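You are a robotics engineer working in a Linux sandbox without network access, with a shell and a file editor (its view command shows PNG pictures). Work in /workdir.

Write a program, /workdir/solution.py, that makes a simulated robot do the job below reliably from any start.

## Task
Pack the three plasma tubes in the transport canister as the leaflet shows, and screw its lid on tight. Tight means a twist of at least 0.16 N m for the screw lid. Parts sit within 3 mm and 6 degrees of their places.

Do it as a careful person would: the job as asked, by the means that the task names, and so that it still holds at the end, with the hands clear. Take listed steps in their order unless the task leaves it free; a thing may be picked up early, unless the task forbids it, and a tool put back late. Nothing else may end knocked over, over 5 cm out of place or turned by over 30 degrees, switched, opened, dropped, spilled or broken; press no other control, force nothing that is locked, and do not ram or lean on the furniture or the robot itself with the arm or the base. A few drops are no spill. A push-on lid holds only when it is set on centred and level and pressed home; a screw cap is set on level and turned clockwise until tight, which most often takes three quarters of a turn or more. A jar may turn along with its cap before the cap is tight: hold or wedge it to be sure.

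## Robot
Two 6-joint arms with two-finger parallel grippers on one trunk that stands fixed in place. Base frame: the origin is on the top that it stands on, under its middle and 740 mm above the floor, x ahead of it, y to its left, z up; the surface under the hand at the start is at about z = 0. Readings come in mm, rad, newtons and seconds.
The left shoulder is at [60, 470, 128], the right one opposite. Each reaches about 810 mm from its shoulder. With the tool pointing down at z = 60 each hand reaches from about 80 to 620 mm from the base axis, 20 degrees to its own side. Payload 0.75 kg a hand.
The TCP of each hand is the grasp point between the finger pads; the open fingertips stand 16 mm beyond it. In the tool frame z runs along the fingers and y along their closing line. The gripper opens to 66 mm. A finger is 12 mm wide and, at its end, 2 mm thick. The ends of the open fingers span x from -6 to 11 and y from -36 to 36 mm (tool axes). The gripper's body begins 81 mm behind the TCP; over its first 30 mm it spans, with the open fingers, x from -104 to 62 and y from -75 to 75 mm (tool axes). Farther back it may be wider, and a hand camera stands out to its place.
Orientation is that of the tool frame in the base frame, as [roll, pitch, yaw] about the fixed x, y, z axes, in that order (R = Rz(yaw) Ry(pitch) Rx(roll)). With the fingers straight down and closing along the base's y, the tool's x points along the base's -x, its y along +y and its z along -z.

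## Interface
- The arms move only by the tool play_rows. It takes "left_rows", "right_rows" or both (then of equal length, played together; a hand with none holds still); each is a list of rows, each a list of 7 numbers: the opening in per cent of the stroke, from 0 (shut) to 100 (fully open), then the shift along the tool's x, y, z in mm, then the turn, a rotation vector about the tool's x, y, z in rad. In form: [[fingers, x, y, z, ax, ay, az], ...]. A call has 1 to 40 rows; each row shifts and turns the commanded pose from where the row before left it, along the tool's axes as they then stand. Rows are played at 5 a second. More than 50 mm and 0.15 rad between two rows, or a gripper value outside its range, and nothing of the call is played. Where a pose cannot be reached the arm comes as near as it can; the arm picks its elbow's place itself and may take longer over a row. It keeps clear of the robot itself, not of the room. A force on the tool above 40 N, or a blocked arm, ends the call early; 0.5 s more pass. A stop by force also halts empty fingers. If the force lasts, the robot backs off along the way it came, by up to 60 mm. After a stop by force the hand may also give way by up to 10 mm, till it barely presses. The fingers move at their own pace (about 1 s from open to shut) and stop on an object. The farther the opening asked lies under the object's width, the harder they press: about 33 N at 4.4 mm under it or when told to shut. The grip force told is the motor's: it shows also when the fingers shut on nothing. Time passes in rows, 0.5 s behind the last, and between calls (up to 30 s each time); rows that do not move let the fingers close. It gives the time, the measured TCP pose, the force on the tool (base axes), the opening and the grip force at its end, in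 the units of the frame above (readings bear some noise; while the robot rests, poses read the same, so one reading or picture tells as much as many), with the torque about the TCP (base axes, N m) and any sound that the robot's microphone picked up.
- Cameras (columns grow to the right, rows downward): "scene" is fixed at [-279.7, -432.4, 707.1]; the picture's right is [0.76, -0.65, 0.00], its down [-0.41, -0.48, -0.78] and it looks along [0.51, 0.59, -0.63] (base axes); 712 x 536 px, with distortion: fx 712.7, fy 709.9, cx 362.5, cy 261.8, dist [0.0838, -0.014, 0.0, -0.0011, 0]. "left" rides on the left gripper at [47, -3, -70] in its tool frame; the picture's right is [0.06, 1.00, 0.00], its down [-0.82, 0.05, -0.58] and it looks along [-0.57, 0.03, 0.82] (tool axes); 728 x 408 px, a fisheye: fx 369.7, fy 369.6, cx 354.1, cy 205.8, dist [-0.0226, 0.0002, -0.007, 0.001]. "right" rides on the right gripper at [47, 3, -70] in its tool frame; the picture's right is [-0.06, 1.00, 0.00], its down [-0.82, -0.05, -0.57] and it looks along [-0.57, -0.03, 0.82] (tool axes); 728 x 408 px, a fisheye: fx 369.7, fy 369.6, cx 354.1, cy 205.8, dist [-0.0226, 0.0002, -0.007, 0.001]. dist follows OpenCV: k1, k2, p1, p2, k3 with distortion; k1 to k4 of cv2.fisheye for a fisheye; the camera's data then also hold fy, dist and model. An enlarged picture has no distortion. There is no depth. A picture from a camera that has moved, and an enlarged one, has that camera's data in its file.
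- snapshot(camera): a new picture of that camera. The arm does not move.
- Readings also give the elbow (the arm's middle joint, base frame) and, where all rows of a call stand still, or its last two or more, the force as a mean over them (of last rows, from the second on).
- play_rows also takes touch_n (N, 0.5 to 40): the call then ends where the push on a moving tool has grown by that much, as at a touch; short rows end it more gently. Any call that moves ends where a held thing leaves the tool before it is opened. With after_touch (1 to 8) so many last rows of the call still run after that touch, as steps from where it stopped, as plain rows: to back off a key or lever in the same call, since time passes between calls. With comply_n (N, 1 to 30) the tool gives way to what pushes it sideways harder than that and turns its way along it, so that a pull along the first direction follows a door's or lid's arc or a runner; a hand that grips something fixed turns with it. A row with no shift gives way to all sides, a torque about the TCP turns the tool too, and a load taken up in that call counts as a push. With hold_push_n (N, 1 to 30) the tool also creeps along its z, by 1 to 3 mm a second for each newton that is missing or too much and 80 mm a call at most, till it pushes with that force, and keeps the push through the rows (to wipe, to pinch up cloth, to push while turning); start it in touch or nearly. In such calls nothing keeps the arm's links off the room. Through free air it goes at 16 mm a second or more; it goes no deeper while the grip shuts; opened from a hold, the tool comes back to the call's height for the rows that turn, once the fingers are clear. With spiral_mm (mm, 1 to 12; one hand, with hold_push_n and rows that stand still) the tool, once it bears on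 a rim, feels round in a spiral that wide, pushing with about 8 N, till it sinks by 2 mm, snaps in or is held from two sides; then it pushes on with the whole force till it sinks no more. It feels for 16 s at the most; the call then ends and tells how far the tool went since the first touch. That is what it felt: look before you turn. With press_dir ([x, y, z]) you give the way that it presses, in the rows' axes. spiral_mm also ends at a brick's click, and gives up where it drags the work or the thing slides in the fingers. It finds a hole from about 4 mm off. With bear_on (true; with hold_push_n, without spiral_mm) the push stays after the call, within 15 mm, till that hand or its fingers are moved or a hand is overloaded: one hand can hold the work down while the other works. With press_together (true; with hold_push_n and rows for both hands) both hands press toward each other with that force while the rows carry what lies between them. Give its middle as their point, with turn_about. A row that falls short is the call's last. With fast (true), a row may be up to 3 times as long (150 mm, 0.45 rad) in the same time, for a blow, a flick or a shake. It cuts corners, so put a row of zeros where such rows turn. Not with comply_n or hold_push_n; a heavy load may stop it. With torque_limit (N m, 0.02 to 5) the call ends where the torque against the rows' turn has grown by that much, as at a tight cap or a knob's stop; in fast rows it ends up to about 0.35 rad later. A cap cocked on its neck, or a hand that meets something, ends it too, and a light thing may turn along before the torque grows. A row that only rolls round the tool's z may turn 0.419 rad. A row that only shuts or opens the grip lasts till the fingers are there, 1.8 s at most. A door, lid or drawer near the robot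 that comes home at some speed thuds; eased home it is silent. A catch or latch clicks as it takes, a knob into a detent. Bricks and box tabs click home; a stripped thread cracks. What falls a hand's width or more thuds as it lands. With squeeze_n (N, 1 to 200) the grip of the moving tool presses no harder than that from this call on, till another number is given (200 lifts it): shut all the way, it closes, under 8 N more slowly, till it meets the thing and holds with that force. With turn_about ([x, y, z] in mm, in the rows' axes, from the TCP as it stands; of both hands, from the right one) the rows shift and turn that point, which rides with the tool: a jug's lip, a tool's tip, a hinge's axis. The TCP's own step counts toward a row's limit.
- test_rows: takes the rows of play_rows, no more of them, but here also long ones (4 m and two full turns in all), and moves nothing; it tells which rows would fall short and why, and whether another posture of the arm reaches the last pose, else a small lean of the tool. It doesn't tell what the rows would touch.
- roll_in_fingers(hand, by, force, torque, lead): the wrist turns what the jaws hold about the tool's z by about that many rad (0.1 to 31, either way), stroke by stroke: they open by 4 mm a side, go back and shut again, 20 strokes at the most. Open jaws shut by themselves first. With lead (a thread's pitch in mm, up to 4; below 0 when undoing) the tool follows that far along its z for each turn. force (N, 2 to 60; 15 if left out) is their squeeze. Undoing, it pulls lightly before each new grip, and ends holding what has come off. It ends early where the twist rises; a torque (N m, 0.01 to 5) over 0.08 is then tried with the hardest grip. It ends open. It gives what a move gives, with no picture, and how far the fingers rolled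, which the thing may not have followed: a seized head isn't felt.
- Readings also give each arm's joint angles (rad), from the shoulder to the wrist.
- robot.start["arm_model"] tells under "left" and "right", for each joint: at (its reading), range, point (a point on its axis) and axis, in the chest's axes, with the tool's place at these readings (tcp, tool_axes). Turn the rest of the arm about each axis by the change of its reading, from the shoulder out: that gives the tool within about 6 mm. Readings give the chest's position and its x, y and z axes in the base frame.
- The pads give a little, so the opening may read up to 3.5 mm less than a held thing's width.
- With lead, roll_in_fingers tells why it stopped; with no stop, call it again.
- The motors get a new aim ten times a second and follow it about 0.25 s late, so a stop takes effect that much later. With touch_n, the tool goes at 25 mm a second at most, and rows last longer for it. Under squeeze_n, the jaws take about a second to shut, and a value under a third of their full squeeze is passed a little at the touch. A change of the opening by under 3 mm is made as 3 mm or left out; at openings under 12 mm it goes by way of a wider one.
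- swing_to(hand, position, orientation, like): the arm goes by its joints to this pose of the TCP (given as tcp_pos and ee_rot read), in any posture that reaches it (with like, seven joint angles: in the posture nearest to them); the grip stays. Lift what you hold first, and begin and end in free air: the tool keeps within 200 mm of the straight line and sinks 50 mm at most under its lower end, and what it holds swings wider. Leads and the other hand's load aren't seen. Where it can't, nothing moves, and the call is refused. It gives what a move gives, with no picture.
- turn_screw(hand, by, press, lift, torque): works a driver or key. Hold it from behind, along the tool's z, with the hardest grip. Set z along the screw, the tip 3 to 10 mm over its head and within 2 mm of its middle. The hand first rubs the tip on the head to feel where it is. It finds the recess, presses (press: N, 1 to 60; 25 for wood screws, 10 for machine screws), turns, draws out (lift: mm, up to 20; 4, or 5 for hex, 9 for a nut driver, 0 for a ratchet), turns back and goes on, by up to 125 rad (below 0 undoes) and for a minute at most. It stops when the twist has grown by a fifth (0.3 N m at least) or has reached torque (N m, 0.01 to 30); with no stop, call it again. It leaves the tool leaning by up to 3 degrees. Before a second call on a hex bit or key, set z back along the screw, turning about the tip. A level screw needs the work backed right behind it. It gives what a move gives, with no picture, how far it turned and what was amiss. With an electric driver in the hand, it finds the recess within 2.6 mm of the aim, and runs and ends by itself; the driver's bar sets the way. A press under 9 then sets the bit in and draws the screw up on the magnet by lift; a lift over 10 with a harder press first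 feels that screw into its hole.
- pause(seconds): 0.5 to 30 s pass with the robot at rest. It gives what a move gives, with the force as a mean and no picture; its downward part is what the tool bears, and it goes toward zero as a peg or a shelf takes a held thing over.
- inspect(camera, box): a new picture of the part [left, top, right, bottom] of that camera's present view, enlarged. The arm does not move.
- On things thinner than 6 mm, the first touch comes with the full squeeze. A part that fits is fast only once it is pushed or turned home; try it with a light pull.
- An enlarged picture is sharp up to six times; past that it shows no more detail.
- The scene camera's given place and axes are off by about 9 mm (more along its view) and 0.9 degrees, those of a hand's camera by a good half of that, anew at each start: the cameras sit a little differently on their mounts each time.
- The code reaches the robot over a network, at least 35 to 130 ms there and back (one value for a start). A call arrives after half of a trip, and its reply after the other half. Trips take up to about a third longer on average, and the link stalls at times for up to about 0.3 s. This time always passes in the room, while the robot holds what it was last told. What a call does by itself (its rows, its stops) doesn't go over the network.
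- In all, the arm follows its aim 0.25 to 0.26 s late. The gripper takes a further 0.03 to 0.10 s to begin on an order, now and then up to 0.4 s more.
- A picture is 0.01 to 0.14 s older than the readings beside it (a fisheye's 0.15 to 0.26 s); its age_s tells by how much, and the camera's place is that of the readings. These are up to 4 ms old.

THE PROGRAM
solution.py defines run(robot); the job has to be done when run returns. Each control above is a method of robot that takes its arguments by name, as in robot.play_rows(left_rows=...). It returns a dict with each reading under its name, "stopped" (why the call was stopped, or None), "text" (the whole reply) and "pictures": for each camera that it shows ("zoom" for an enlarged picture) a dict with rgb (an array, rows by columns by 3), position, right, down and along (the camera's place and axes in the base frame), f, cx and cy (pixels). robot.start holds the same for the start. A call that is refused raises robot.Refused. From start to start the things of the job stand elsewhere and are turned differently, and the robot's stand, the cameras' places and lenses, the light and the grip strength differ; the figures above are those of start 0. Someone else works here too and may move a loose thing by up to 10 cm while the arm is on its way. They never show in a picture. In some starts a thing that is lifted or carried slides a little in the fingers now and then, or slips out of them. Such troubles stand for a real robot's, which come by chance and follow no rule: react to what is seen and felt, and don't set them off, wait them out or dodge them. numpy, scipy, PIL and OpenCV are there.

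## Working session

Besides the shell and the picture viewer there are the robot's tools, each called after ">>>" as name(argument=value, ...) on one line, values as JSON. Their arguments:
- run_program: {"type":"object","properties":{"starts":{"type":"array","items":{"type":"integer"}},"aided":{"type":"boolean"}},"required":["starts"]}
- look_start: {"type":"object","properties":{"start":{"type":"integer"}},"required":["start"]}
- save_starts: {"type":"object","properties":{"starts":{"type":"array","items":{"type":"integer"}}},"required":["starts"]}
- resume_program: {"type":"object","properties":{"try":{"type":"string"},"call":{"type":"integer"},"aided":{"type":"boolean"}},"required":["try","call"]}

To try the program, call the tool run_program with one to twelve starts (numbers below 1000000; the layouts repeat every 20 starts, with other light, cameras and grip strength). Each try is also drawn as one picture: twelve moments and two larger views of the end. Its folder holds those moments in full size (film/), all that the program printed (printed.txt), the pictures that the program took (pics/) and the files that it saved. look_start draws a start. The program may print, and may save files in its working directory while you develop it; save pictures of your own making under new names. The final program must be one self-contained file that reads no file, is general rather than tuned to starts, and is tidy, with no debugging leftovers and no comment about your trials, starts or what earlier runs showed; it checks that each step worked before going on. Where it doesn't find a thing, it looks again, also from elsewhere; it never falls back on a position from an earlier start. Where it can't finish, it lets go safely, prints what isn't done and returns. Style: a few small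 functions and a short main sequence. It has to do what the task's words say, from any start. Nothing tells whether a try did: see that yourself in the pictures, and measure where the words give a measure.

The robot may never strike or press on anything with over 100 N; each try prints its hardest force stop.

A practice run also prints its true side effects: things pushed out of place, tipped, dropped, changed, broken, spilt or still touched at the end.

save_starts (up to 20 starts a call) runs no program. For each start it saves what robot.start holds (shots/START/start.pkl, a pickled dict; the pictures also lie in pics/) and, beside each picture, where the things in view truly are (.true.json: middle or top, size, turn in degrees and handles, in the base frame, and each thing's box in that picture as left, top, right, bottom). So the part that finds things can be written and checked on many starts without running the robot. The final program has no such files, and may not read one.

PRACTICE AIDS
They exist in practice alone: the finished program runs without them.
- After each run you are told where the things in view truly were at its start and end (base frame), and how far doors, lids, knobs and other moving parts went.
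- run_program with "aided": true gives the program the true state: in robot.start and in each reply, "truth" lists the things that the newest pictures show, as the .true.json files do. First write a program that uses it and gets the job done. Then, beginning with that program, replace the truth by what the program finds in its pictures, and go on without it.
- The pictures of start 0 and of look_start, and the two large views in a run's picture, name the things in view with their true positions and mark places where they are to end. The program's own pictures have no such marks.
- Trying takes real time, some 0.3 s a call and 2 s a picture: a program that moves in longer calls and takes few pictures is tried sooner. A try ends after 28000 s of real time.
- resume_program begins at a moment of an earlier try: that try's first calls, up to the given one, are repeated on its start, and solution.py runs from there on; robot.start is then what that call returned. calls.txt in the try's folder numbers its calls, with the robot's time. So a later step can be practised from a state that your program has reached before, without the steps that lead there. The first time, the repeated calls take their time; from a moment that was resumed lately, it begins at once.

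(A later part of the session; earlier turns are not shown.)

```bash
cd /workdir && cat dev/p7_handle.py
```

```text
# ---------------------------------------------------------------- getting ready

def retry(step, bench, *arguments, times=10):
    """Do a step; where it fails, say so and do it again from the state it left, in another way if there is one."""
    bench.shunned = []
    for _ in range(times - 1):
        try:
            return step(bench, *arguments)
        except Failed as problem:
            print(f"{problem}; trying again")
            bench.shunned.append(bench.visited)
    return step(bench, *arguments)


def find_mount(bench, arm, vantages):
    x, y, yaw, pitch = next(vantages)
    bench.travel(arm, pose([x, -y * arm.side, 250], downward(yaw * arm.side, pitch)))
    arm.find_mount()


def calibrate(bench, arm):
    """Look at the canister from several sides and make the arm's model agree with that; gives its place."""
    canister, sightings = bench.canister, []
    canister.pose = None
    bench.find([canister], [arm], reach=56)
    for yaw, pitch in (0, -0.3), (-0.9, -0.3), (-1.5, 0), (0.9, -0.3), (0, -0.6), (0.5, 0), (-0.5, -0.55):
        frame = viewpoint(canister.place + 10 * Z, arm.heading(canister.place) + arm.side * yaw, pitch, 140)
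        if bench.rate(arm, [frame], 1, STROKE, None) < np.inf:
            bench.go(arm, frame)
            sightings.append((arm.q.copy(), inv(arm.pose()) @ bench.track(arm, canister, 16 if sightings else 36)))
            canister.pose, twist = arm.calibrate(sightings)
    if len(sightings) < 3:
        raise Failed(f"the {arm.name} hand gets too few views of the canister")
    arm.mount = twist @ arm.mount
    return canister.place


def agree(bench, places):
    """Correct the first joints, so that both arms see the canister in the same place."""
    if norm(places[0] - places[1]) < 30:
        bench.canister.note(pose(np.mean(places, 0)))
        for arm, place in zip(bench.arms(1), places):
            arm.offsets[0] += arm.side * (arm.heading(bench.canister.place) - arm.heading(place))


def survey(bench):
    """Calibrate both arms, and find the parts, the rack and the boards."""
    for arm in bench.left, bench.right:
        retry(find_mount, bench, arm, iter(VANTAGES), times=len(VANTAGES))
    agree(bench, [retry(calibrate, bench, arm, times=4) for arm in bench.arms(1)])
    for arm in bench.arms(-1):
        bench.find([thing for thing in bench.things if thing.side == arm.side])
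        view = bench.overview(arm, VANTAGES[0])
        bench.hide_known(view)
        bench.covered |= boards(view) & (TABLE[..., 1] * arm.side < 40)
    bench.rack = [post(tube.place * [1, 1, 0], tube.place * [1, 1, 0] + 38 * Z, 25)
                  for tube in bench.tubes if tube.part is RACKED_TUBE]


# ---------------------------------------------------------------- picking up and putting down

def standoff(part, held):
    """The shift back along the fingers that brings their tips clear of a part."""
    return pose(-Z * (TIP + 8 - part.hull(held)[:, 2].min()))


def approach(part, frame, held):
    """The poses for gripping a part: to look from, to start from, to grip in and to lift to."""
    grip = frame @ inv(held)
    start = grip @ standoff(part, held)
    return [start @ pose([12, 0, -25]), start, grip, shifted(grip, 60 * Z)]


def grasp(bench, arm, thing, held, plan):
    arm.open(thing.part.opening)
    bench.go(arm, plan.frames[0], plan.bend)
    close_on(bench, arm, thing, held, plan)


def close_on(bench, arm, thing, held, plan):
    """Look at a thing once more, and shut the fingers on it."""
    part, before = thing.part, thing.pose
    bench.track(arm, thing)
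    if angle(before[:3, 2], thing.pose[:3, 2]) > 12 * DEG or norm(before[:3, 3] - thing.place) > 15:
        raise Failed(f"the {part.name} lies differently")
    _, start, grip, _ = approach(part, realigned(plan.frames[2] @ held, thing.pose), held)
    arm.settle(start)
    arm.move(grip, 8, free=False)
    arm.grip(part.squeeze)
    if not 1.2 * part.radius < arm.gap < 2 * part.radius + 4:
        let_go(arm, part, held)
        raise Failed(f"the fingers missed the {part.name}")


def let_go(arm, part, held):
    """Open the fingers and draw them back. If the canister's mouth keeps them from opening, lift them out first."""
    arm.open(part.opening)
    for _ in range(4):
        if arm.gap < min(part.opening, 2 * CANISTER.radius) - 3:
            arm.open(arm.gap - 4)
            arm.move(shifted(arm.pose(), 3 * Z), free=False)
            arm.open(part.opening)
    arm.move(arm.pose() @ standoff(part, held) @ pose(-5 * Z), 12, free=False)


def pry(arm):
    """Rock the lid just above its board, in case it sticks on the board's ring."""
    foot = arm.load_pose() @ pose(-LID.half * Z)
    hand = inv(foot) @ arm.pose()
    for tilt in (0, 0), (13, 0), (-13, 0), (0, 13), (0, -13), (0, 0):
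        arm.move(shifted(nudged(foot, np.r_[0, 0, 0, tilt, 0]) @ hand, 8 * Z), free=False)


def take(bench, arm, thing, held, plan):
    """Grip a thing and lift it a little."""
    grasp(bench, arm, thing, held, plan)
    frame, thing.pose = thing.pose, None
    arm.load, arm.held, arm.attempts = thing, held, 0
    if thing.part is LID and 5 < LID.foot(frame) < 25 and frame[2, 2] > 0.95:
        pry(arm)
    if thing.part is RACKED_TUBE:
        thing.lie = FALLEN_TUBE
        arm.move(arm.pose() @ pose(-20 * Z), 6, free=False)
    arm.move(shifted(arm.pose(), 18 * Z), 8, free=False)


def check_load(arm):
    """See how the load sits in the fingers."""
    part = arm.load.part
    view = arm.look(arm.load_pose()[:3, 3], part.size + 14)
    found = find_in_fingers(view, part, arm.pose(), arm.held, arm.gap)
    if found.share > 0.6:
        arm.held = realigned(arm.held, inv(arm.pose()) @ found.pose)
    return found.share > 0.6


def ways_to_stand(part, place, arm, held):
    """The options for putting a load on the table: upright if it can be, else on its side."""
    tilt = 0 if held[2, 2] < (-0.9 if part is TUBE else -0.3) else np.pi / 2 * np.sign(held[0, 2])
    frames = [pose(place, turn(Z * yaw) @ turn(-Y * tilt)) for yaw in YAWS]
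    if tilt and part is TUBE:              # it is easiest to take with its cap toward the arm
        frames = [frame for frame in frames if frame[:3, 2] @ around(arm.heading(place)) < -0.5]
    frames = [shifted(frame, -part.foot(frame) * Z) @ inv(held) for frame in frames]
    return [[shifted(frame, 30 * Z), frame, frame @ standoff(part, held)] for frame in frames]


def stand(arm):
    """Lower the load onto the table and let go of it."""
    thing = arm.load
    check_load(arm)
    arm.descend(shifted(arm.pose(), -thing.part.foot(arm.load_pose()) * Z))
    arm.relax()
    thing.note(arm.load_pose())
    let_go(arm, thing.part, arm.held)


def put_down(bench, arm, place):
    thing = arm.load
    options = ways_to_stand(thing.part, place, arm, arm.held)
    bench.go_best(arm, options, thing.part.opening, f"put the {thing.part.name} down")
    stand(arm)


def plan_grasp(bench, arms, thing, pitches, next_options):
    """The arm, hold and plan for the best grasp after which one of next_options(arm, held) is possible."""
    best = None, None, Plan(np.inf, None, 1)
    for arm in arms:
        for pitch in pitches:
            held = holding(thing.part, pitch * DEG)
            options = [approach(thing.part, thing.pose @ spin(yaw), held) for yaw in YAWS]
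            plan = bench.choose(arm, options, thing.part.opening, thing)
            if plan.cost < best[2].cost:
                cost = plan.cost + bench.choose(arm, next_options(arm, held), thing.part.opening, thing).cost
                best = min(best, (arm, held, plan._replace(cost=cost + abs(pitch) / 40)), key=lambda way: way[2].cost)
        if best[0]:
            break
    return best


def spare_place(bench, thing, near):
    """A free place near another where the nearer arm can turn a thing over."""
    out = norm((TABLE - shoulder(-np.sign(near[1])))[..., :2], axis=-1)
    return bench.free_place(thing, near, (out > 230) & (out < 420) & (TABLE[..., 0] > 70) & (TABLE[..., 0] < 230))


def turn_up(bench, thing):
    """Pick a thing up and set it down again, nearer to upright."""
    place = spare_place(bench, thing, thing.place)
    for pitches in (0, 15, -15, 30, -30, 45, -45, 60, -60), (120, -120, 135, -135, 150, -150), (90, -90):
        arm, held, plan = plan_grasp(bench, bench.arms(-thing.place[1]), thing, pitches,
                                     partial(ways_to_stand, thing.part, place))
        if arm:
            take(bench, arm, thing, held, plan)
            return put_down(bench, arm, place)
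    raise Failed(f"no hand gets at the {thing.part.name}")


def ready_canister(bench):
    """Make sure that the canister's place is known, and move it to where both hands can work over it."""
    canister = bench.canister
    if bench.holder(canister):
        stand(bench.holder(canister))
    bench.find([canister])
    if not in_reach(canister.place):
        goal = pose(bench.free_place(canister, canister.place, in_reach(TABLE, 12)) + CANISTER.half * Z)
        held = holding(CANISTER)
        options = [approach(CANISTER, canister.pose @ spin(yaw), held) + [goal @ spin(yaw) @ inv(held)] for yaw in YAWS]
        plans = [(bench.choose(arm, options, STROKE, canister), arm) for arm in bench.arms(1) if not arm.load]
        plan, arm = min(plans, key=lambda pair: pair[0].cost)
        if plan.cost == np.inf:
            return
        take(bench, arm, canister, held, plan)
        arm.move(shifted(plan.frames[-1], 18 * Z), 10)
        stand(arm)


def fetch(bench, thing):
    """Get a thing into a hand so that it can go into or onto the canister; gives the arm."""
    for _ in range(4):
        bench.find([thing])
        arm = bench.holder(thing)
        if arm or not thing.lie.perched:
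            ready_canister(bench)
        elif bench.canister.pose is None:
            bench.canister.note(pose(thing.place * [1, 1, 0] + CANISTER.half * Z))
        if arm:
            arm.attempts += 1
            options = ways_in(bench, thing, arm, arm.held)
            if arm.attempts < 4 and bench.choose(arm, options, arm.gap, bench.canister).cost < np.inf:
                return arm
            put_down(bench, arm, spare_place(bench, thing, arm.load_pose()[:3, 3]))
        pitches = (30, 45, 60) if thing.part is TUBE else (0,)
        arm, held, plan = plan_grasp(bench, bench.arms(-thing.place[1]), thing, pitches,
                                     partial(ways_in, bench, thing))
        if arm:
            take(bench, arm, thing, held, plan)
            return arm
        turn_up(bench, thing)
    raise Failed(f"the {thing.part.name} does not stay upright")
```

```bash
cd /workdir && cat dev/p8_pack.py dev/main.py dev/debug.py
```

```text
# ---------------------------------------------------------------- packing

HOMES = {PAD.name: PAD_HOME, FOAM.name: FOAM_HOME, TUBE.name: TUBE_HOME}
LOWEST_TIPS = {PAD.name: 64, FOAM.name: 68, TUBE.name: 103}      # clear of the rim and of the other tubes
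TIGHT = 0.36                               # N m: twice what is asked, to be safe from the wrist's friction
WOUND_BACK = 2.6                           # the wrist's roll at the start of a stroke on the lid


def foam_stance(lean=18, shift=-4.5):
    """The foam, leaning by so many degrees on one edge of its foot and shifted toward that edge."""
    edge = pose([FOAM.radius, 0, -FOAM.half])
    return shifted(edge, shift * X) @ pose(axes=turn(lean * DEG * Y)) @ inv(edge)


def inside(bench, thing, height):
    """The point at a height over the canister's foot, on the line along which a thing goes in."""
    point = bench.canister.place + (height - CANISTER.half) * Z
    if thing in bench.tubes:
        point += apply(bench.holes, HOLES[bench.filled() - (thing in bench.packed)]) * [1, 1, 0]
    return point


def entry_height(bench, thing):
    return FOAM_HOME + FOAM.half if thing in bench.tubes else 2 * CANISTER.half


def carry_height(bench):
    """The height of a load's foot at which it clears what stands in the canister, even if it slides a little."""
    return TUBE_HOME + TUBE.half + 28 if bench.filled() else SAFE_HEIGHT


def ways_in(bench, thing, arm, held):
    """The options for bringing a thing in: the poses to look at the canister from, and at the entry."""
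    part, entry, options = thing.part, inside(bench, thing, entry_height(bench, thing)), []
    for yaw in [arm.heading(entry) + WOUND_BACK] if thing is bench.lid else YAWS:
        upright = pose(entry + part.half * Z, turn(Z * yaw))
        frames = [upright @ inv(held)] + [upright @ foam_stance() @ inv(held)] * (part is FOAM)
        for side in 1, -1:
            beside = pose(entry, frames[0][:3, :3]) @ pose(Y * side * max(3.8 * part.radius, 60))
            options.append([beside @ pose(Z * (carry_height(bench) - part.foot(beside @ held)) / beside[2, 2]), *frames])
    return options


def see_holes(bench, arm):
    """Find how the foam in the canister is turned, and see that the tubes packed so far are still in it."""
    view = bench.look(arm, inside(bench, bench.foam, 85), 45, bench.canister)
    foam = spun(view, shifted(bench.holes, inside(bench, bench.foam, FOAM_HOME)), bench.filled())
    if any(purple_caps(view, foam)[:bench.filled()] < 0.3):
        raise Failed("a packed tube is not seen in the canister")
    model = partial(packed_edges, filled=bench.filled())
    guesses = [best_shift(view, model, foam @ spin(a * DEG), grid(1.5, 0.75), 0.8) for a in range(-30, 31, 2)]
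    found = fit(view, model, likeliest(guesses, 1)[0], 1.5, 1, 5).pose
    bench.holes = spin(np.arctan2(found[1, 0], found[0, 0]))


def bring_over(bench, arm):
    """Bring the load to just over its entry, by what the camera sees of it and of the canister.

    Gives the tool's pose as a function of the height of the load's foot.
    """
    thing, held, holes = arm.load, arm.held, bench.holes
    options = ways_in(bench, thing, arm, held)
    frames = bench.go_best(arm, options, arm.gap, f"bring the {thing.part.name} in", bench.canister)
    if not check_load(arm) or angle(held[:3, 2], arm.held[:3, 2]) > 12 * DEG:
        raise Failed(f"the {thing.part.name} is not where it was in the fingers")
    bench.track(arm, bench.canister)
    if bench.foam in bench.packed:
        see_holes(bench, arm)
    if thing in bench.tubes and angle(holes[:3, 0], bench.holes[:3, 0]) > 15 * DEG:
        raise Failed("the foam insert has turned")

    def at(foot, stance=foam_stance() if thing is bench.foam else pose()):
        upright = pose(inside(bench, thing, foot + thing.part.half), (frames[1] @ held)[:3, :3])
        return upright @ stance @ inv(arm.held)
    arm.move(at(carry_height(bench)))
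    arm.move(at(entry_height(bench, thing) + 14))
    arm.settle(at(entry_height(bench, thing) + 4))
    return at


def lower(arm, goal):
    """Lower the load; if it catches on the way, lift it again."""
    start = arm.pose()
    if not arm.descend(goal):
        arm.move(shifted(start, 10 * Z), 8, free=False)
        raise Failed(f"the {arm.load.part.name} caught on the way in")


def insert(bench, arm):
    """Put the load in as deep as the fingers can go, and let it slide the rest of the way."""
    thing, at = arm.load, bring_over(bench, arm)
    if thing is bench.foam:                # it fits closely: dip one edge in, then stand it up against the wall
        dipped = entry_height(bench, thing) - 6.5
        lower(arm, at(dipped))
        for stance in foam_stance(13, 1), foam_stance(0, 4):
            at = partial(at, stance=stance)
            arm.move(at(dipped), 1.5, free=False)
    tips = apply(at(0), hand_points(arm.gap))[:, 2].min() - inside(bench, thing, 0)[2]
    lower(arm, at(max(LOWEST_TIPS[thing.part.name] - tips, HOMES[thing.part.name] - thing.part.half)))
    let_go(arm, thing.part, arm.held)


def pad_excess(bench, arm):
    """How far over its place the pad's yellow ends on the canister's far wall; None if there is none."""
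    view = bench.look(arm, bench.canister.place, 55, bench.canister)
    away = np.arctan2(*(bench.canister.place - view.eye)[1::-1]) + np.linspace(-0.5, 0.5, 9)
    heights = np.arange(10, 80.0)
    wall = np.array([inside(bench, bench.pad, height) + 23 * around(away) for height in heights])
    yellow = np.median(np.nan_to_num(view.tint_at(wall, YELLOW)), 1)
    fall = yellow[:-6] - yellow[6:]
    return heights[np.argmax(fall)] + 3 - PAD_HOME - PAD.half if fall.max() > 0.15 else None


def top_excess(bench, arm, thing):
    """How far over its place the foam or the last tube stands; None if it is not there."""
    view, part = bench.look(arm, inside(bench, thing, 90), 50, bench.canister), thing.part
    home, yaws = inside(bench, thing, HOMES[part.name]), np.arange(0, 120 if part is FOAM else 1, 12) * DEG

    def top(eye):
        model = part.edges(eye)
        return only(model, model.points[:, 2] > 22)
    for heights, shift, tilt in ([-1, 1], 1.5, 1), (range(6, 45, 6), 4, 8):
        fits = [fit(view, top, shifted(spin(yaw), home + up * Z), shift, tilt) for up in heights for yaw in yaws]
        found = max(fits, key=lambda found: found.share)
        off = apply(found.pose, part.half * Z) - home - part.half * Z
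        if found.share > 0.7 and norm(off[:2]) < 10:       # not the tube beside it
            return off @ view.axes[:, 1] / view.axes[2, 1]
    return None


def excess(bench, thing):
    """Look into the canister, again from elsewhere if need be: how far over its place does a thing stand?"""
    try:
        bench.find([bench.canister])
    except Missing:
        return None                        # the thing may lie on the canister and hide it
    place = inside(bench, thing, 45 if thing is bench.pad else 75)
    pitches = (0.1,) if thing is bench.pad else (-0.45, -0.3)
    for turns, arm in itertools.product([(0, -0.3, 0.3, -0.9, 0.9), (-0.6, 0.6, -1.3, 1.3)], bench.arms(thing.side)):
        facing = np.arctan2(*(bench.canister.place - place)[1::-1]) if thing in bench.tubes else arm.heading(place)
        plan = bench.choose(arm, [[viewpoint(place, facing + yaw, pitch)] for yaw in turns for pitch in pitches], STROKE)
        if plan.cost < np.inf:
            bench.go(arm, plan.frames[0], plan.bend)
            arm.open()
            bench.track(arm, bench.canister)
            high = pad_excess(bench, arm) if thing is bench.pad else top_excess(bench, arm, thing)
            if thing is bench.foam:
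                see_holes(bench, arm)
            if high is not None:
                return high
    return None


def push_home(bench, thing, high):
    """Push a thing that stands too high down with the shut fingers, gently and while it gives way."""
    arm = bench.arms(thing.side)[0]
    top = inside(bench, thing, HOMES[thing.part.name] + thing.part.half + high + TIP)
    frames = [pose(top, downward(yaw)) @ pose(-PAD_X * X) for yaw in YAWS]
    arm.grip(5)
    bench.go_best(arm, [[shifted(frame, 22 * Z), frame] for frame in frames], 0, "push", bench.canister)
    start = arm.pose()
    arm.descend(shifted(start, -(high + 22) * Z))
    arm.move(start, free=False)


def pack(bench, thing):
    """Put a thing in the canister, and see that it sits in its place."""
    if thing not in bench.packed:
        try:
            insert(bench, fetch(bench, thing))
        except Missing as problem:
            if bench.holder(thing) or thing.pose is not None:
                raise
            print(f"{problem}; looking in the canister")
        bench.packed.append(thing)
    high = excess(bench, thing)
    if high is None or high > (22 if thing is bench.foam else 40):
        bench.packed.remove(thing)
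        raise Failed(f"the {thing.part.name} is not in the canister")
    if high > 3 and thing is not bench.pad:     # the foam will push the pad down
        push_home(bench, thing, high)
        raise Failed(f"the {thing.part.name} stood {high:.0f} mm too high")


# ---------------------------------------------------------------- the lid

def stroke(bench, arm, held, middle, sweep):
    """Turn the lid clockwise while pressing it down, and let go of it."""
    axes = realigned(arm.pose() @ held, pose())[:3, :3]
    try:
        arm.press([pose(middle - THREAD * a * Z, turn(-Z * a) @ axes) @ inv(held)
                   for a in np.linspace(0, sweep, int(sweep / 0.12))], 12)
    finally:
        bench.lid.note(arm.pose() @ held)
        arm.relax()
        let_go(arm, LID, held)


def set_lid_on(bench):
    """Set the lid on the canister, and start it on its thread."""
    lid = bench.lid
    bench.find([lid])
    if lid.lie is LID_ON_CANISTER:
        return screw_on(bench, 5.4)
    arm = fetch(bench, lid)
    if not arm.descend(bring_over(bench, arm)(LID_SET_ON - LID.half - 1)):
        check_load(arm)                    # it has slid down in the fingers, or the turn will centre it
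    lid.lie = LID_ON_CANISTER
    stroke(bench, arm, arm.held, inside(bench, lid, LID_SET_ON), 5.4)


def screw_on(bench, sweep):
    """Take a new grip on the lid with the wrist wound back, and turn it further."""
    lid, held = bench.lid, holding(LID)
    lid.lies, bench.canister.pose = (LID_ON_CANISTER,), None     # from now on the lid stands for both
    bench.find([lid])
    for arm in bench.arms(1):
        frames = approach(LID, lid.pose @ spin(arm.heading(lid.place) + min(WOUND_BACK, sweep / 2)), held)
        plan = bench.choose(arm, [frames[:3]], STROKE, lid)
        if plan.cost < np.inf:
            grasp(bench, arm, lid, held, plan)
            return stroke(bench, arm, held, lid.place, sweep)
    raise Failed("no hand gets at the lid on the canister")


def side_hold(lid, yaw):
    """The poses for holding the canister from the side, under the lid's rim: to look from, start from and grip in."""
    axes = downward(yaw, -57 * DEG)
    grip = pose(lid.place + (18 - LID_HOME) * Z, axes) @ pose([-PAD_X, 0, -10])
    return [shifted(grip @ pose(-55 * Z), 30 * Z), grip @ pose(-40 * Z), grip]


def plan_tightening(bench, held):
    """The best way for one hand to hold the canister while the other twists the lid from above."""
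    lid, ways = bench.lid, []
    for holder, twister in bench.arms(1), bench.arms(-1):
        for yaw in holder.heading(lid.place) + np.linspace(-0.9, 0.9, 13):
            hold = bench.choose(holder, [side_hold(lid, yaw)], STROKE, lid)
            twist = bench.choose(twister, [approach(LID, lid.pose @ spin(yaw - np.pi), held)[:3]], STROKE, lid)
            ways.append((hold.cost + twist.cost + 2 * abs(yaw - holder.heading(lid.place)), holder, hold, twister, twist, yaw))
    cost, *way = min(ways, key=lambda way: way[0])
    if cost == np.inf:
        raise Failed("there is no room to hold the canister")
    return way


def twist_tight(arm):
    """Turn the gripped lid in short strokes till the wrist's torque shows that it is tight; gives that torque."""
    steps = arm.aim[5] + arm.side * np.linspace(-0.125, 0.125, 13)
    arm.open()
    arm.roll_to(steps[0] - 0.05 * arm.side)
    arm.roll_to(steps[0])
    idle, peaks = arm.torque, []
    while len(peaks) < 60:
        arm.grip(LID.squeeze)
        peaks.append(0)
        for joint in steps[1:]:
            arm.roll_to(joint)
            peaks[-1] = max(peaks[-1], arm.torque - idle)
            if peaks[-1] > TIGHT:
                break
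        arm.roll_to(arm.q[5])
        arm.open()
        if peaks[-1] > TIGHT or sum(peak > 0.7 * TIGHT for peak in peaks) > 3:     # or the fingers slip
            return peaks[-1]
        arm.roll_to(steps[0])
    raise Failed("the lid does not get tight")


def tighten(bench):
    """Hold the canister with one hand and twist the lid tight with the other."""
    lid, held = bench.lid, holding(LID._replace(depth=14))
    bench.find([lid])
    holder, hold, twister, twist, yaw = plan_tightening(bench, held)
    aside = shifted(twist.frames[0], 90 * around(yaw))
    holder.open()
    twister.open()
    bench.go(holder, hold.frames[0], hold.bend)
    bench.track(holder, lid)
    _, start, grip = side_hold(lid, yaw)
    holder.settle(start)
    try:
        holder.move(grip, 8, free=False)
        holder.grip(LID.squeeze)
        if holder.gap < 1.7 * CANISTER.radius:
            raise Failed("the fingers missed the canister")
        holder.press([holder.pose()], 3)
        bench.travel(twister, aside, twist.bend)
        try:
            twister.move(twist.frames[0])
            close_on(bench, twister, lid, held, twist)
            return twist_tight(twister)
        finally:
            let_go(twister, LID, held)
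            twister.move(aside)
            bench.park(twister)
    finally:
        holder.relax()
        holder.open()
        holder.move(start, 12, free=False)
        holder.move(hold.frames[0])


def check_lid(bench):
    """See that the lid sits level and all the way down."""
    lid, arm = bench.lid, bench.right
    bench.find([lid])
    options = [[viewpoint(lid.place, arm.heading(lid.place) + yaw, -0.4)] for yaw in np.arange(-1, 1.1, 0.5)]
    bench.go_best(arm, options, STROKE, "look at the lid")
    seen = bench.track(arm, lid)
    if seen[2, 3] > LID_HOME + 4 or angle(seen[:3, 2], Z) > 5 * DEG:
        raise Failed("the lid is not screwed down level")


def clear_hands(bench):
    """Put down whatever is still held, and take both hands away."""
    for arm in bench.arms(-1):
        if arm.load:
            put_down(bench, arm, spare_place(bench, arm.load, arm.load_pose()[:3, 3]))
        bench.park(arm)
        arm.open()


# ---------------------------------------------------------------- the job

def run(robot):
    bench = Bench(robot)
    steps = [("find the parts", survey),
             ("put the pad in", pack, bench.pad),
             ("put the foam insert in", pack, bench.foam),
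             *((f"put tube {number} in", pack, tube) for number, tube in enumerate(bench.tubes, 1)),
             ("set the lid on", set_lid_on),
             ("screw the lid further", screw_on, 5.4),
             ("screw the lid down", screw_on, 2.4),
             ("tighten the lid", tighten),
             ("check the lid", check_lid)]
    try:
        while steps:
            _, step, *arguments = steps[0]
            retry(step, bench, *arguments)
            steps.pop(0)
        print("The canister is packed and its lid is tight.")
    except Failed as problem:
        print(f"Stopped: {problem}. Not done: " + "; ".join(step[0] for step in steps) + ".")
    try:
        retry(clear_hands, bench)
    except Failed as problem:
        print(f"The hands are not clear: {problem}.")


# ---- development logging
import pickle, time
np.set_printoptions(precision=2, suppress=True, linewidth=200)
LOG, TEXT, STATE, MOVES = [], [], {'n': 0}, []
def say(*a):
    TEXT.append(f"[{STATE['n']} p{len(LOG)-1} t{STATE.get('t',0):.0f}] " + " ".join(f"{x:.2f}" if isinstance(x, (float, np.floating)) else str(x) for x in a))
_print = print
QUIET = False
def print(*a):
    say('PRINT', *a); QUIET or _print(*a)
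class Spy:
    def __init__(s, robot):
        s._r, s.start, s.Refused = robot, robot.start, robot.Refused
        STATE['truth'] = robot.start.get('truth')
    def __getattr__(s, name):
        def call(**kw):
            STATE['n'] += 1
            r = getattr(s._r, name)(**kw)
            if r.get('truth') and r.get('pictures'): STATE['truth'] = r['truth']
            if 'time_s' in r: STATE['read'] = {k: v for k, v in r.items() if k not in ('pictures', 'truth')}; STATE['t'] = r['time_s']
            if 'out of reach' in r['text']: say('SHORT', [l[:230] for l in r['text'].split('\n') if 'out of reach' in l])
            if r.get('stopped'): say('STOPPED', name, r['stopped'][:200])
            snd = [l[:160] for l in r['text'].split('\n') if l.strip() and not l.startswith(('left', 'right', 'time_s', 'chest', 'stop')) and name not in ('inspect', 'snapshot')]
            if snd and name != 'swing_to': say('TEXT', snd)
            if name in ('inspect', 'snapshot'):
                p = dict(list(r['pictures'].values())[0]); p['jpg'] = cv2.imencode('.jpg', p.pop('rgb')[:, :, ::-1], [1, 95, cv2.IMWRITE_JPEG_SAMPLING_FACTOR, cv2.IMWRITE_JPEG_SAMPLING_FACTOR_444])[1].tobytes()
                LOG.append(dict(n=STATE['n'], cam=kw['camera'], pic=p, truth=r.get('truth'), read=STATE.get('read'), fits=[], step=STATE.get('step')))
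            return r
        return call
def fp(T): return 'None' if T is None else f"{np.round(T[:3,3],1)} ax{np.round(T[:3,2],2)}"
def tru(name, near=None):
    T = [t for t in STATE['truth'] or [] if name.split()[0] in t['name'] and 'board' not in t['name'] and 'leaflet' not in t['name']]
    if near is not None: T.sort(key=lambda t: np.linalg.norm(np.array(t['centre'][:2]) - near[:2]))
    return f"T{T[0]['centre']} t{T[0]['tilt']} y{T[0]['yaw']}" if T else ''
def wrap(owner, name, after=None, before=None):
    old = getattr(owner, name) if owner else globals()[name]
    def new(*a, **k):
        if before: before(*a, **k)
        r = old(*a, **k)
        if after: after(r, *a, **k)
        return r
    setattr(owner, name, new) if owner else globals().__setitem__(name, new)
def _looked(v, self, *a):
    v.entry = LOG[-1]; v.entry['view'] = dict(eye=v.eye, axes=v.axes)
    LOG[-1].update(tool=self.pose(), mount=self.mount.copy(), gap=self.gap, q=self.q.copy(), offsets=self.offsets.copy(), args=a)
wrap(Arm, 'look', _looked)
def _fitted(r, view, model, *a, **k):
    e = getattr(view, 'entry', LOG[-1])
    e['fits'].append((view.project(apply(r.pose, model(apply(inv(r.pose), view.eye)).points)).astype(np.float32), r.share))
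    e['hidden'] = np.packbits(view.hidden[::4, ::4]); STATE['fit'] = r
wrap(None, 'fit', _fitted)
def _rwu(r, view, part, found):
    getattr(view, 'entry', LOG[-1])['fits'].append((view.project(apply(r.pose, part.edges(apply(inv(r.pose), view.eye)).points)).astype(np.float32), r.share))
    say('  see', part.name, fp(r.pose), r.share, r.visible, 'FLIP' * int(r.pose[:3, 2] @ found.pose[:3, 2] < 0), tru(part.name, r.pose[:3, 3]))
wrap(None, 'right_way_up', _rwu)
wrap(Arm, 'find_mount', lambda r, a: say('mount', a.name, STATE['fit'].share))
wrap(None, 'calibrate', lambda r, b, a: say('calib', a.name, a.offsets / DEG, b.canister.place))
wrap(None, 'check_load', lambda r, a: say('  load', fp(a.held), STATE['fit'].share, STATE['fit'].visible, 'gap', a.gap))
wrap(None, 'close_on', lambda r, b, a, t, h, p: say('  gripped', a.name, t.part.name, 'gap', a.gap, 'cost', p.cost, 'bend', p.bend, 'off', (inv(t.pose) @ a.pose() @ h)[:3, 3], 'q', a.q))
wrap(None, 'lower', lambda r, a, g: say('  lowered', (a.pose() - g)[:3, 3], STATE['read'][a.name + '_ft_force']), lambda a, g: say('  hover', (a.pose() - g)[:3, 3]))
wrap(None, 'excess', lambda r, b, t: say('  excess', t.part.name, r, tru(t.part.name, inside(b, t, 50))))
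wrap(None, 'see_holes', lambda r, b, a: say('  holes', np.degrees(np.arctan2(b.holes[1, 0], b.holes[0, 0]))))
wrap(None, 'stand', lambda r, a: say('  stood'))
wrap(None, 'pry', lambda r, a: say('  pried'))
wrap(None, 'plan_tightening', lambda r, *a: say('  tightening', r[0].name, r[1].cost, r[1].bend, r[3].cost, r[4] - r[0].heading(a[0].lid.place)))
wrap(None, 'twist_tight', lambda r, a: say('  twist', r, STATE.pop('tz')))
wrap(Arm, 'roll_to', lambda r, a, j: STATE.setdefault('tz', []).append(a.torque))
def _step(step, *a, **k):
    STATE['step'] = step.__name__; say('STEP', *(x.part.name for x in a if isinstance(x, Thing)), *[n for n, f in globals().items() if f is step][:1])
wrap(None, 'retry', None, _step)
def _played(r, self, rows, **k):
    n = self.name; R = STATE['read']
    MOVES.append(dict(n=STATE['n'], arm=n, aim=self.aim.copy(), q=self.q.copy(), at=self.pose()[:3, 3], F=R[n+'_ft_force'], T=R[n+'_wrist_torque'], gap=self.gap))
wrap(Arm, 'play', _played)
_run = run
def run(robot):
    t0 = time.time()
    try:
        _run(Spy(robot))
    except Exception:
        import traceback; say(traceback.format_exc()); _print('CRASH', traceback.format_exc()[-400:])
    say('END real', time.time() - t0)
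    pickle.dump(LOG, open('log.pkl', 'wb')); pickle.dump(MOVES, open('moves.pkl', 'wb')); open('say.txt', 'w').write("\n".join(TEXT) + "\n")
wrap(None, 'agree', lambda r, b, p: say('agree', p[0] - p[1], b.left.offsets[0] / DEG, b.right.offsets[0] / DEG))
```

>>> run_program(starts=[100,101,102,103,104,105,106,107,108,109])

```text
start 100: the program ran to its end; ended at 819 s after 390 calls; force stops 0; side effects: none; picture: runs/045_start100/film.png
truly, at the start (base frame, mm): transport canister middle [179.0, 17.0, 31.0], turned -112.0 degrees; absorbent pad middle [112.0, 249.0, 18.0], turned -91.0 degrees; foam insert middle [262.0, 267.0, 25.0], turned 132.0 degrees; plasma tube middle [150.0, 178.0, 51.0], turned -91.0 degrees; plasma tube middle [190.0, 177.0, 51.0], turned -91.0 degrees; screw lid middle [245.0, -232.0, 30.0], turned 177.0 degrees; canister leaflet middle [429.0, -20.0, 133.0], turned -111.0 degrees; lid board middle [142.0, -187.0, 7.0], turned -99.0 degrees; tube board middle [146.0, 218.0, 19.0], turned -91.0 degrees
truly, at the end (base frame, mm): transport canister middle [180.0, 18.0, 31.0], turned -165.0 degrees; foam insert middle [180.0, 18.0, 45.0], turned 69.0 degrees; plasma tube middle [170.0, 10.0, 61.0], turned -152.0 degrees; screw lid middle [180.0, 18.0, 80.0], turned 35.0 degrees; tube board middle [146.0, 218.0, 19.0], turned -91.0 degrees; lid board middle [142.0, -187.0, 7.0], turned -99.0 degrees
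the foam insert is not where it was; trying again
The canister is packed and its lid is tight.

start 101: the program ran to its end; ended at 693 s after 339 calls; force stops 0; side effects: none; picture: runs/045_start101/film.png
truly, at the start (base frame, mm): transport canister middle [171.0, -18.0, 31.0], turned -104.0 degrees; absorbent pad middle [112.0, 268.0, 18.0], turned -95.0 degrees; foam insert middle [234.0, 326.0, 25.0], turned 176.0 degrees; plasma tube middle [105.0, 199.0, 51.0], turned -95.0 degrees; plasma tube middle [145.0, 195.0, 51.0], turned -95.0 degrees; plasma tube middle [185.0, 192.0, 51.0], turned -95.0 degrees; screw lid middle [130.0, -248.0, 41.0], turned -73.0 degrees; canister leaflet middle [383.0, 17.0, 133.0], turned -93.0 degrees; tube board middle [144.0, 235.0, 19.0], turned -95.0 degrees; lid board middle [126.0, -206.0, 7.0], turned -117.0 degrees
truly, at the end (base frame, mm): transport canister middle [169.0, -16.0, 31.0], turned -155.0 degrees; foam insert middle [170.0, -16.0, 45.0], turned 98.0 degrees; plasma tube middle [163.0, -7.0, 61.0], turned -161.0 degrees; screw lid middle [169.0, -16.0, 80.0], turned 50.0 degrees; tube board middle [144.0, 235.0, 19.0], turned -95.0 degrees; lid board middle [126.0, -206.0, 7.0], turned -117.0 degrees; canister leaflet middle [383.0, 17.0, 133.0], turned -93.0 degrees
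The canister is packed and its lid is tight.

start 102: the program ran to its end; ended at 724 s after 362 calls; force stops 0; side effects: none; picture: runs/045_start102/film.png
truly, at the start (base frame, mm): transport canister middle [100.0, -89.0, 31.0], turned -127.0 degrees; absorbent pad middle [43.0, 230.0, 18.0], turned 20.0 degrees; foam insert middle [175.0, 271.0, 30.0], turned -48.0 degrees; plasma tube middle [128.0, 134.0, 51.0], turned -87.0 degrees; plasma tube middle [168.0, 136.0, 51.0], turned -87.0 degrees; screw lid middle [131.0, -206.0, 34.0], turned -111.0 degrees; canister leaflet middle [355.0, -152.0, 133.0], turned -84.0 degrees; tube board middle [121.0, 173.0, 19.0], turned -87.0 degrees; lid board middle [51.0, -278.0, 7.0], turned -78.0 degrees
truly, at the end (base frame, mm): transport canister middle [102.0, -40.0, 31.0], turned -180.0 degrees; foam insert middle [102.0, -40.0, 45.0], turned -116.0 degrees; plasma tube middle [91.0, -35.0, 61.0], turned -155.0 degrees; screw lid middle [102.0, -40.0, 80.0], turned 38.0 degrees; lid board middle [51.0, -278.0, 7.0], turned -78.0 degrees; canister leaflet middle [355.0, -152.0, 133.0], turned -84.0 degrees; tube board middle [121.0, 173.0, 19.0], turned -87.0 degrees
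The canister is packed and its lid is tight.

start 103: the program ran to its end; ended at 722 s after 340 calls; force stops 0; side effects: none; picture: runs/045_start103/film.png
truly, at the start (base frame, mm): transport canister middle [117.0, -16.0, 31.0], turned -97.0 degrees; absorbent pad middle [20.0, 264.0, 18.0], turned 94.0 degrees; foam insert middle [202.0, 276.0, 30.0], turned 45.0 degrees; plasma tube middle [63.0, 170.0, 51.0], turned -90.0 degrees; plasma tube middle [103.0, 170.0, 51.0], turned -90.0 degrees; plasma tube middle [143.0, 170.0, 51.0], turned -90.0 degrees; screw lid middle [160.0, -144.0, 38.0], turned -35.0 degrees; canister leaflet middle [399.0, 15.0, 133.0], turned -106.0 degrees; lid board middle [108.0, -186.0, 7.0], turned -123.0 degrees; tube board middle [98.0, 210.0, 19.0], turned -90.0 degrees
truly, at the end (base frame, mm): transport canister middle [111.0, -14.0, 31.0], turned -151.0 degrees; absorbent pad middle [111.0, -15.0, 12.0], turned 58.0 degrees; foam insert middle [111.0, -15.0, 45.0], turned -85.0 degrees; plasma tube middle [117.0, -3.0, 61.0], turned -143.0 degrees; plasma tube middle [99.0, -16.0, 61.0], turned -159.0 degrees; plasma tube middle [118.0, -24.0, 61.0], turned -148.0 degrees; screw lid middle [111.0, -14.0, 80.0], turned 72.0 degrees; tube board middle [98.0, 210.0, 19.0], turned -90.0 degrees; lid board middle [108.0, -186.0, 7.0], turned -123.0 degrees; canister leaflet middle [399.0, 15.0, 133.0], turned -106.0 degrees
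The canister is packed and its lid is tight.

start 104: the program ran to its end; ended at 779 s after 376 calls; force stops 0; side effects: none; picture: runs/045_start104/film.png
truly, at the start (base frame, mm): transport canister middle [138.0, 3.0, 31.0], turned -81.0 degrees; absorbent pad middle [25.0, 285.0, 15.0], turned -113.0 degrees; foam insert middle [229.0, 280.0, 25.0], turned -86.0 degrees; plasma tube middle [40.0, 155.0, 51.0], turned -98.0 degrees; plasma tube middle [80.0, 149.0, 51.0], turned -98.0 degrees; plasma tube middle [119.0, 143.0, 51.0], turned -98.0 degrees; screw lid middle [57.0, -234.0, 41.0], turned -101.0 degrees; canister leaflet middle [368.0, 79.0, 133.0], turned -90.0 degrees; tube board middle [80.0, 189.0, 19.0], turned -98.0 degrees; lid board middle [51.0, -180.0, 7.0], turned -56.0 degrees
truly, at the end (base frame, mm): transport canister middle [137.0, 2.0, 31.0], turned -132.0 degrees; absorbent pad middle [138.0, 2.0, 12.0], turned 98.0 degrees; foam insert middle [137.0, 2.0, 45.0], turned -129.0 degrees; plasma tube middle [127.0, 10.0, 61.0], turned -151.0 degrees; plasma tube middle [136.0, -10.0, 61.0], turned -149.0 degrees; screw lid middle [137.0, 2.0, 80.0], turned 31.0 degrees; tube board middle [80.0, 189.0, 19.0], turned -98.0 degrees; lid board middle [51.0, -180.0, 7.0], turned -56.0 degrees; canister leaflet middle [368.0, 79.0, 133.0], turned -90.0 degrees
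the pad lies differently; trying again
The canister is packed and its lid is tight.

start 105: the program ran to its end; ended at 685 s after 344 calls; force stops 0; side effects: none; picture: runs/045_start105/film.png
truly, at the start (base frame, mm): transport canister middle [112.0, -29.0, 31.0], turned -83.0 degrees; absorbent pad middle [55.0, 135.0, 15.0], turned 136.0 degrees; foam insert middle [173.0, 279.0, 25.0], turned 34.0 degrees; plasma tube middle [112.0, 108.0, 51.0], turned -96.0 degrees; plasma tube middle [151.0, 104.0, 51.0], turned -96.0 degrees; plasma tube middle [191.0, 100.0, 51.0], turned -96.0 degrees; screw lid middle [78.0, -293.0, 37.0], turned -110.0 degrees; canister leaflet middle [380.0, 60.0, 133.0], turned -91.0 degrees; tube board middle [151.0, 144.0, 19.0], turned -96.0 degrees; lid board middle [29.0, -246.0, 7.0], turned -81.0 degrees
truly, at the end (base frame, mm): transport canister middle [114.0, -30.0, 31.0], turned -129.0 degrees; foam insert middle [114.0, -31.0, 45.0], turned -5.0 degrees; plasma tube middle [125.0, -25.0, 61.0], turned -147.0 degrees; plasma tube middle [104.0, -24.0, 61.0], turned -141.0 degrees; screw lid middle [114.0, -30.0, 80.0], turned -40.0 degrees; lid board middle [29.0, -246.0, 7.0], turned -81.0 degrees; tube board middle [151.0, 145.0, 19.0], turned -96.0 degrees; canister leaflet middle [380.0, 60.0, 133.0], turned -91.0 degrees
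The canister is packed and its lid is tight.

start 106: the program ran to its end; ended at 705 s after 341 calls; force stops 0; side effects: none; picture: runs/045_start106/film.png
truly, at the start (base frame, mm): transport canister middle [126.0, -59.0, 31.0], turned -69.0 degrees; absorbent pad middle [21.0, 148.0, 18.0], turned -151.0 degrees; foam insert middle [176.0, 287.0, 30.0], turned -25.0 degrees; plasma tube middle [75.0, 129.0, 51.0], turned -76.0 degrees; plasma tube middle [114.0, 138.0, 51.0], turned -76.0 degrees; plasma tube middle [153.0, 148.0, 51.0], turned -76.0 degrees; screw lid middle [93.0, -288.0, 37.0], turned 121.0 degrees; canister leaflet middle [390.0, -60.0, 133.0], turned -102.0 degrees; tube board middle [100.0, 176.0, 19.0], turned -76.0 degrees; lid board middle [146.0, -245.0, 7.0], turned -94.0 degrees
truly, at the end (base frame, mm): transport canister middle [123.0, -45.0, 31.0], turned -121.0 degrees; foam insert middle [123.0, -46.0, 45.0], turned -131.0 degrees; plasma tube middle [134.0, -41.0, 61.0], turned -147.0 degrees; screw lid middle [123.0, -45.0, 80.0], turned 169.0 degrees; lid board middle [146.0, -245.0, 7.0], turned -94.0 degrees; tube board middle [100.0, 176.0, 19.0], turned -76.0 degrees; canister leaflet middle [390.0, -60.0, 133.0], turned -102.0 degrees
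the lid is not where it was; trying again
The canister is packed and its lid is tight.

start 107: the program ran to its end; ended at 704 s after 358 calls; force stops 0; side effects: none; picture: runs/045_start107/film.png
truly, at the start (base frame, mm): transport canister middle [150.0, -119.0, 31.0], turned -106.0 degrees; absorbent pad middle [67.0, 121.0, 18.0], turned 168.0 degrees; foam insert middle [248.0, 203.0, 25.0], turned -126.0 degrees; plasma tube middle [108.0, 73.0, 51.0], turned -93.0 degrees; plasma tube middle [148.0, 72.0, 51.0], turned -93.0 degrees; plasma tube middle [188.0, 70.0, 51.0], turned -93.0 degrees; screw lid middle [94.0, -245.0, 35.0], turned 95.0 degrees; canister leaflet middle [413.0, -137.0, 133.0], turned -104.0 degrees; tube board middle [144.0, 112.0, 19.0], turned -93.0 degrees; lid board middle [161.0, -302.0, 7.0], turned -96.0 degrees
truly, at the end (base frame, mm): transport canister middle [145.0, -37.0, 31.0], turned -157.0 degrees; foam insert middle [145.0, -37.0, 45.0], turned -159.0 degrees; plasma tube middle [138.0, -46.0, 61.0], turned -123.0 degrees; screw lid middle [145.0, -37.0, 80.0], turned -139.0 degrees; lid board middle [161.0, -302.0, 7.0], turned -96.0 degrees; canister leaflet middle [413.0, -137.0, 133.0], turned -104.0 degrees; tube board middle [144.0, 112.0, 19.0], turned -93.0 degrees
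The canister is packed and its lid is tight.

start 108: the program ran to its end; ended at 761 s after 370 calls; force stops 0; side effects: none; picture: runs/045_start108/film.png
truly, at the start (base frame, mm): transport canister middle [162.0, 31.0, 31.0], turned -67.0 degrees; absorbent pad middle [141.0, 259.0, 17.0], turned 109.0 degrees; foam insert middle [274.0, 290.0, 25.0], turned 178.0 degrees; plasma tube middle [64.0, 152.0, 51.0], turned -102.0 degrees; plasma tube middle [103.0, 144.0, 51.0], turned -102.0 degrees; plasma tube middle [142.0, 136.0, 51.0], turned -102.0 degrees; screw lid middle [167.0, -134.0, 30.0], turned 175.0 degrees; canister leaflet middle [452.0, -41.0, 133.0], turned -77.0 degrees; tube board middle [106.0, 184.0, 19.0], turned -102.0 degrees; lid board middle [146.0, -223.0, 7.0], turned -94.0 degrees
truly, at the end (base frame, mm): transport canister middle [160.0, 31.0, 31.0], turned -122.0 degrees; absorbent pad middle [160.0, 31.0, 12.0], turned -6.0 degrees; foam insert middle [160.0, 30.0, 45.0], turned 92.0 degrees; screw lid middle [160.0, 31.0, 80.0], turned -126.0 degrees; lid board middle [146.0, -223.0, 7.0], turned -94.0 degrees; tube board middle [106.0, 184.0, 19.0], turned -102.0 degrees; canister leaflet middle [452.0, -41.0, 133.0], turned -77.0 degrees
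The canister is packed and its lid is tight.

start 109: the program ran to its end; ended at 710 s after 356 calls; force stops 0; side effects: none; picture: runs/045_start109/film.png
truly, at the start (base frame, mm): transport canister middle [193.0, -27.0, 31.0], turned -59.0 degrees; absorbent pad middle [131.0, 274.0, 16.0], turned -120.0 degrees; foam insert middle [206.0, 262.0, 32.0], turned 123.0 degrees; plasma tube middle [55.0, 168.0, 51.0], turned -104.0 degrees; plasma tube middle [94.0, 159.0, 51.0], turned -104.0 degrees; plasma tube middle [133.0, 149.0, 51.0], turned -104.0 degrees; screw lid middle [97.0, -212.0, 35.0], turned 167.0 degrees; canister leaflet middle [411.0, 51.0, 133.0], turned -80.0 degrees; lid board middle [180.0, -197.0, 7.0], turned -118.0 degrees; tube board middle [99.0, 199.0, 19.0], turned -104.0 degrees
truly, at the end (base frame, mm): transport canister middle [187.0, -30.0, 31.0], turned -112.0 degrees; absorbent pad middle [188.0, -30.0, 12.0], turned 136.0 degrees; foam insert middle [187.0, -30.0, 45.0], turned 23.0 degrees; plasma tube middle [192.0, -41.0, 61.0], turned -138.0 degrees; plasma tube middle [195.0, -20.0, 61.0], turned -158.0 degrees; screw lid middle [187.0, -30.0, 80.0], turned -87.0 degrees; lid board middle [180.0, -197.0, 7.0], turned -118.0 degrees; tube board middle [99.0, 199.0, 19.0], turned -104.0 degrees; canister leaflet middle [411.0, 51.0, 133.0], turned -80.0 degrees
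The canister is packed and its lid is tight.
```

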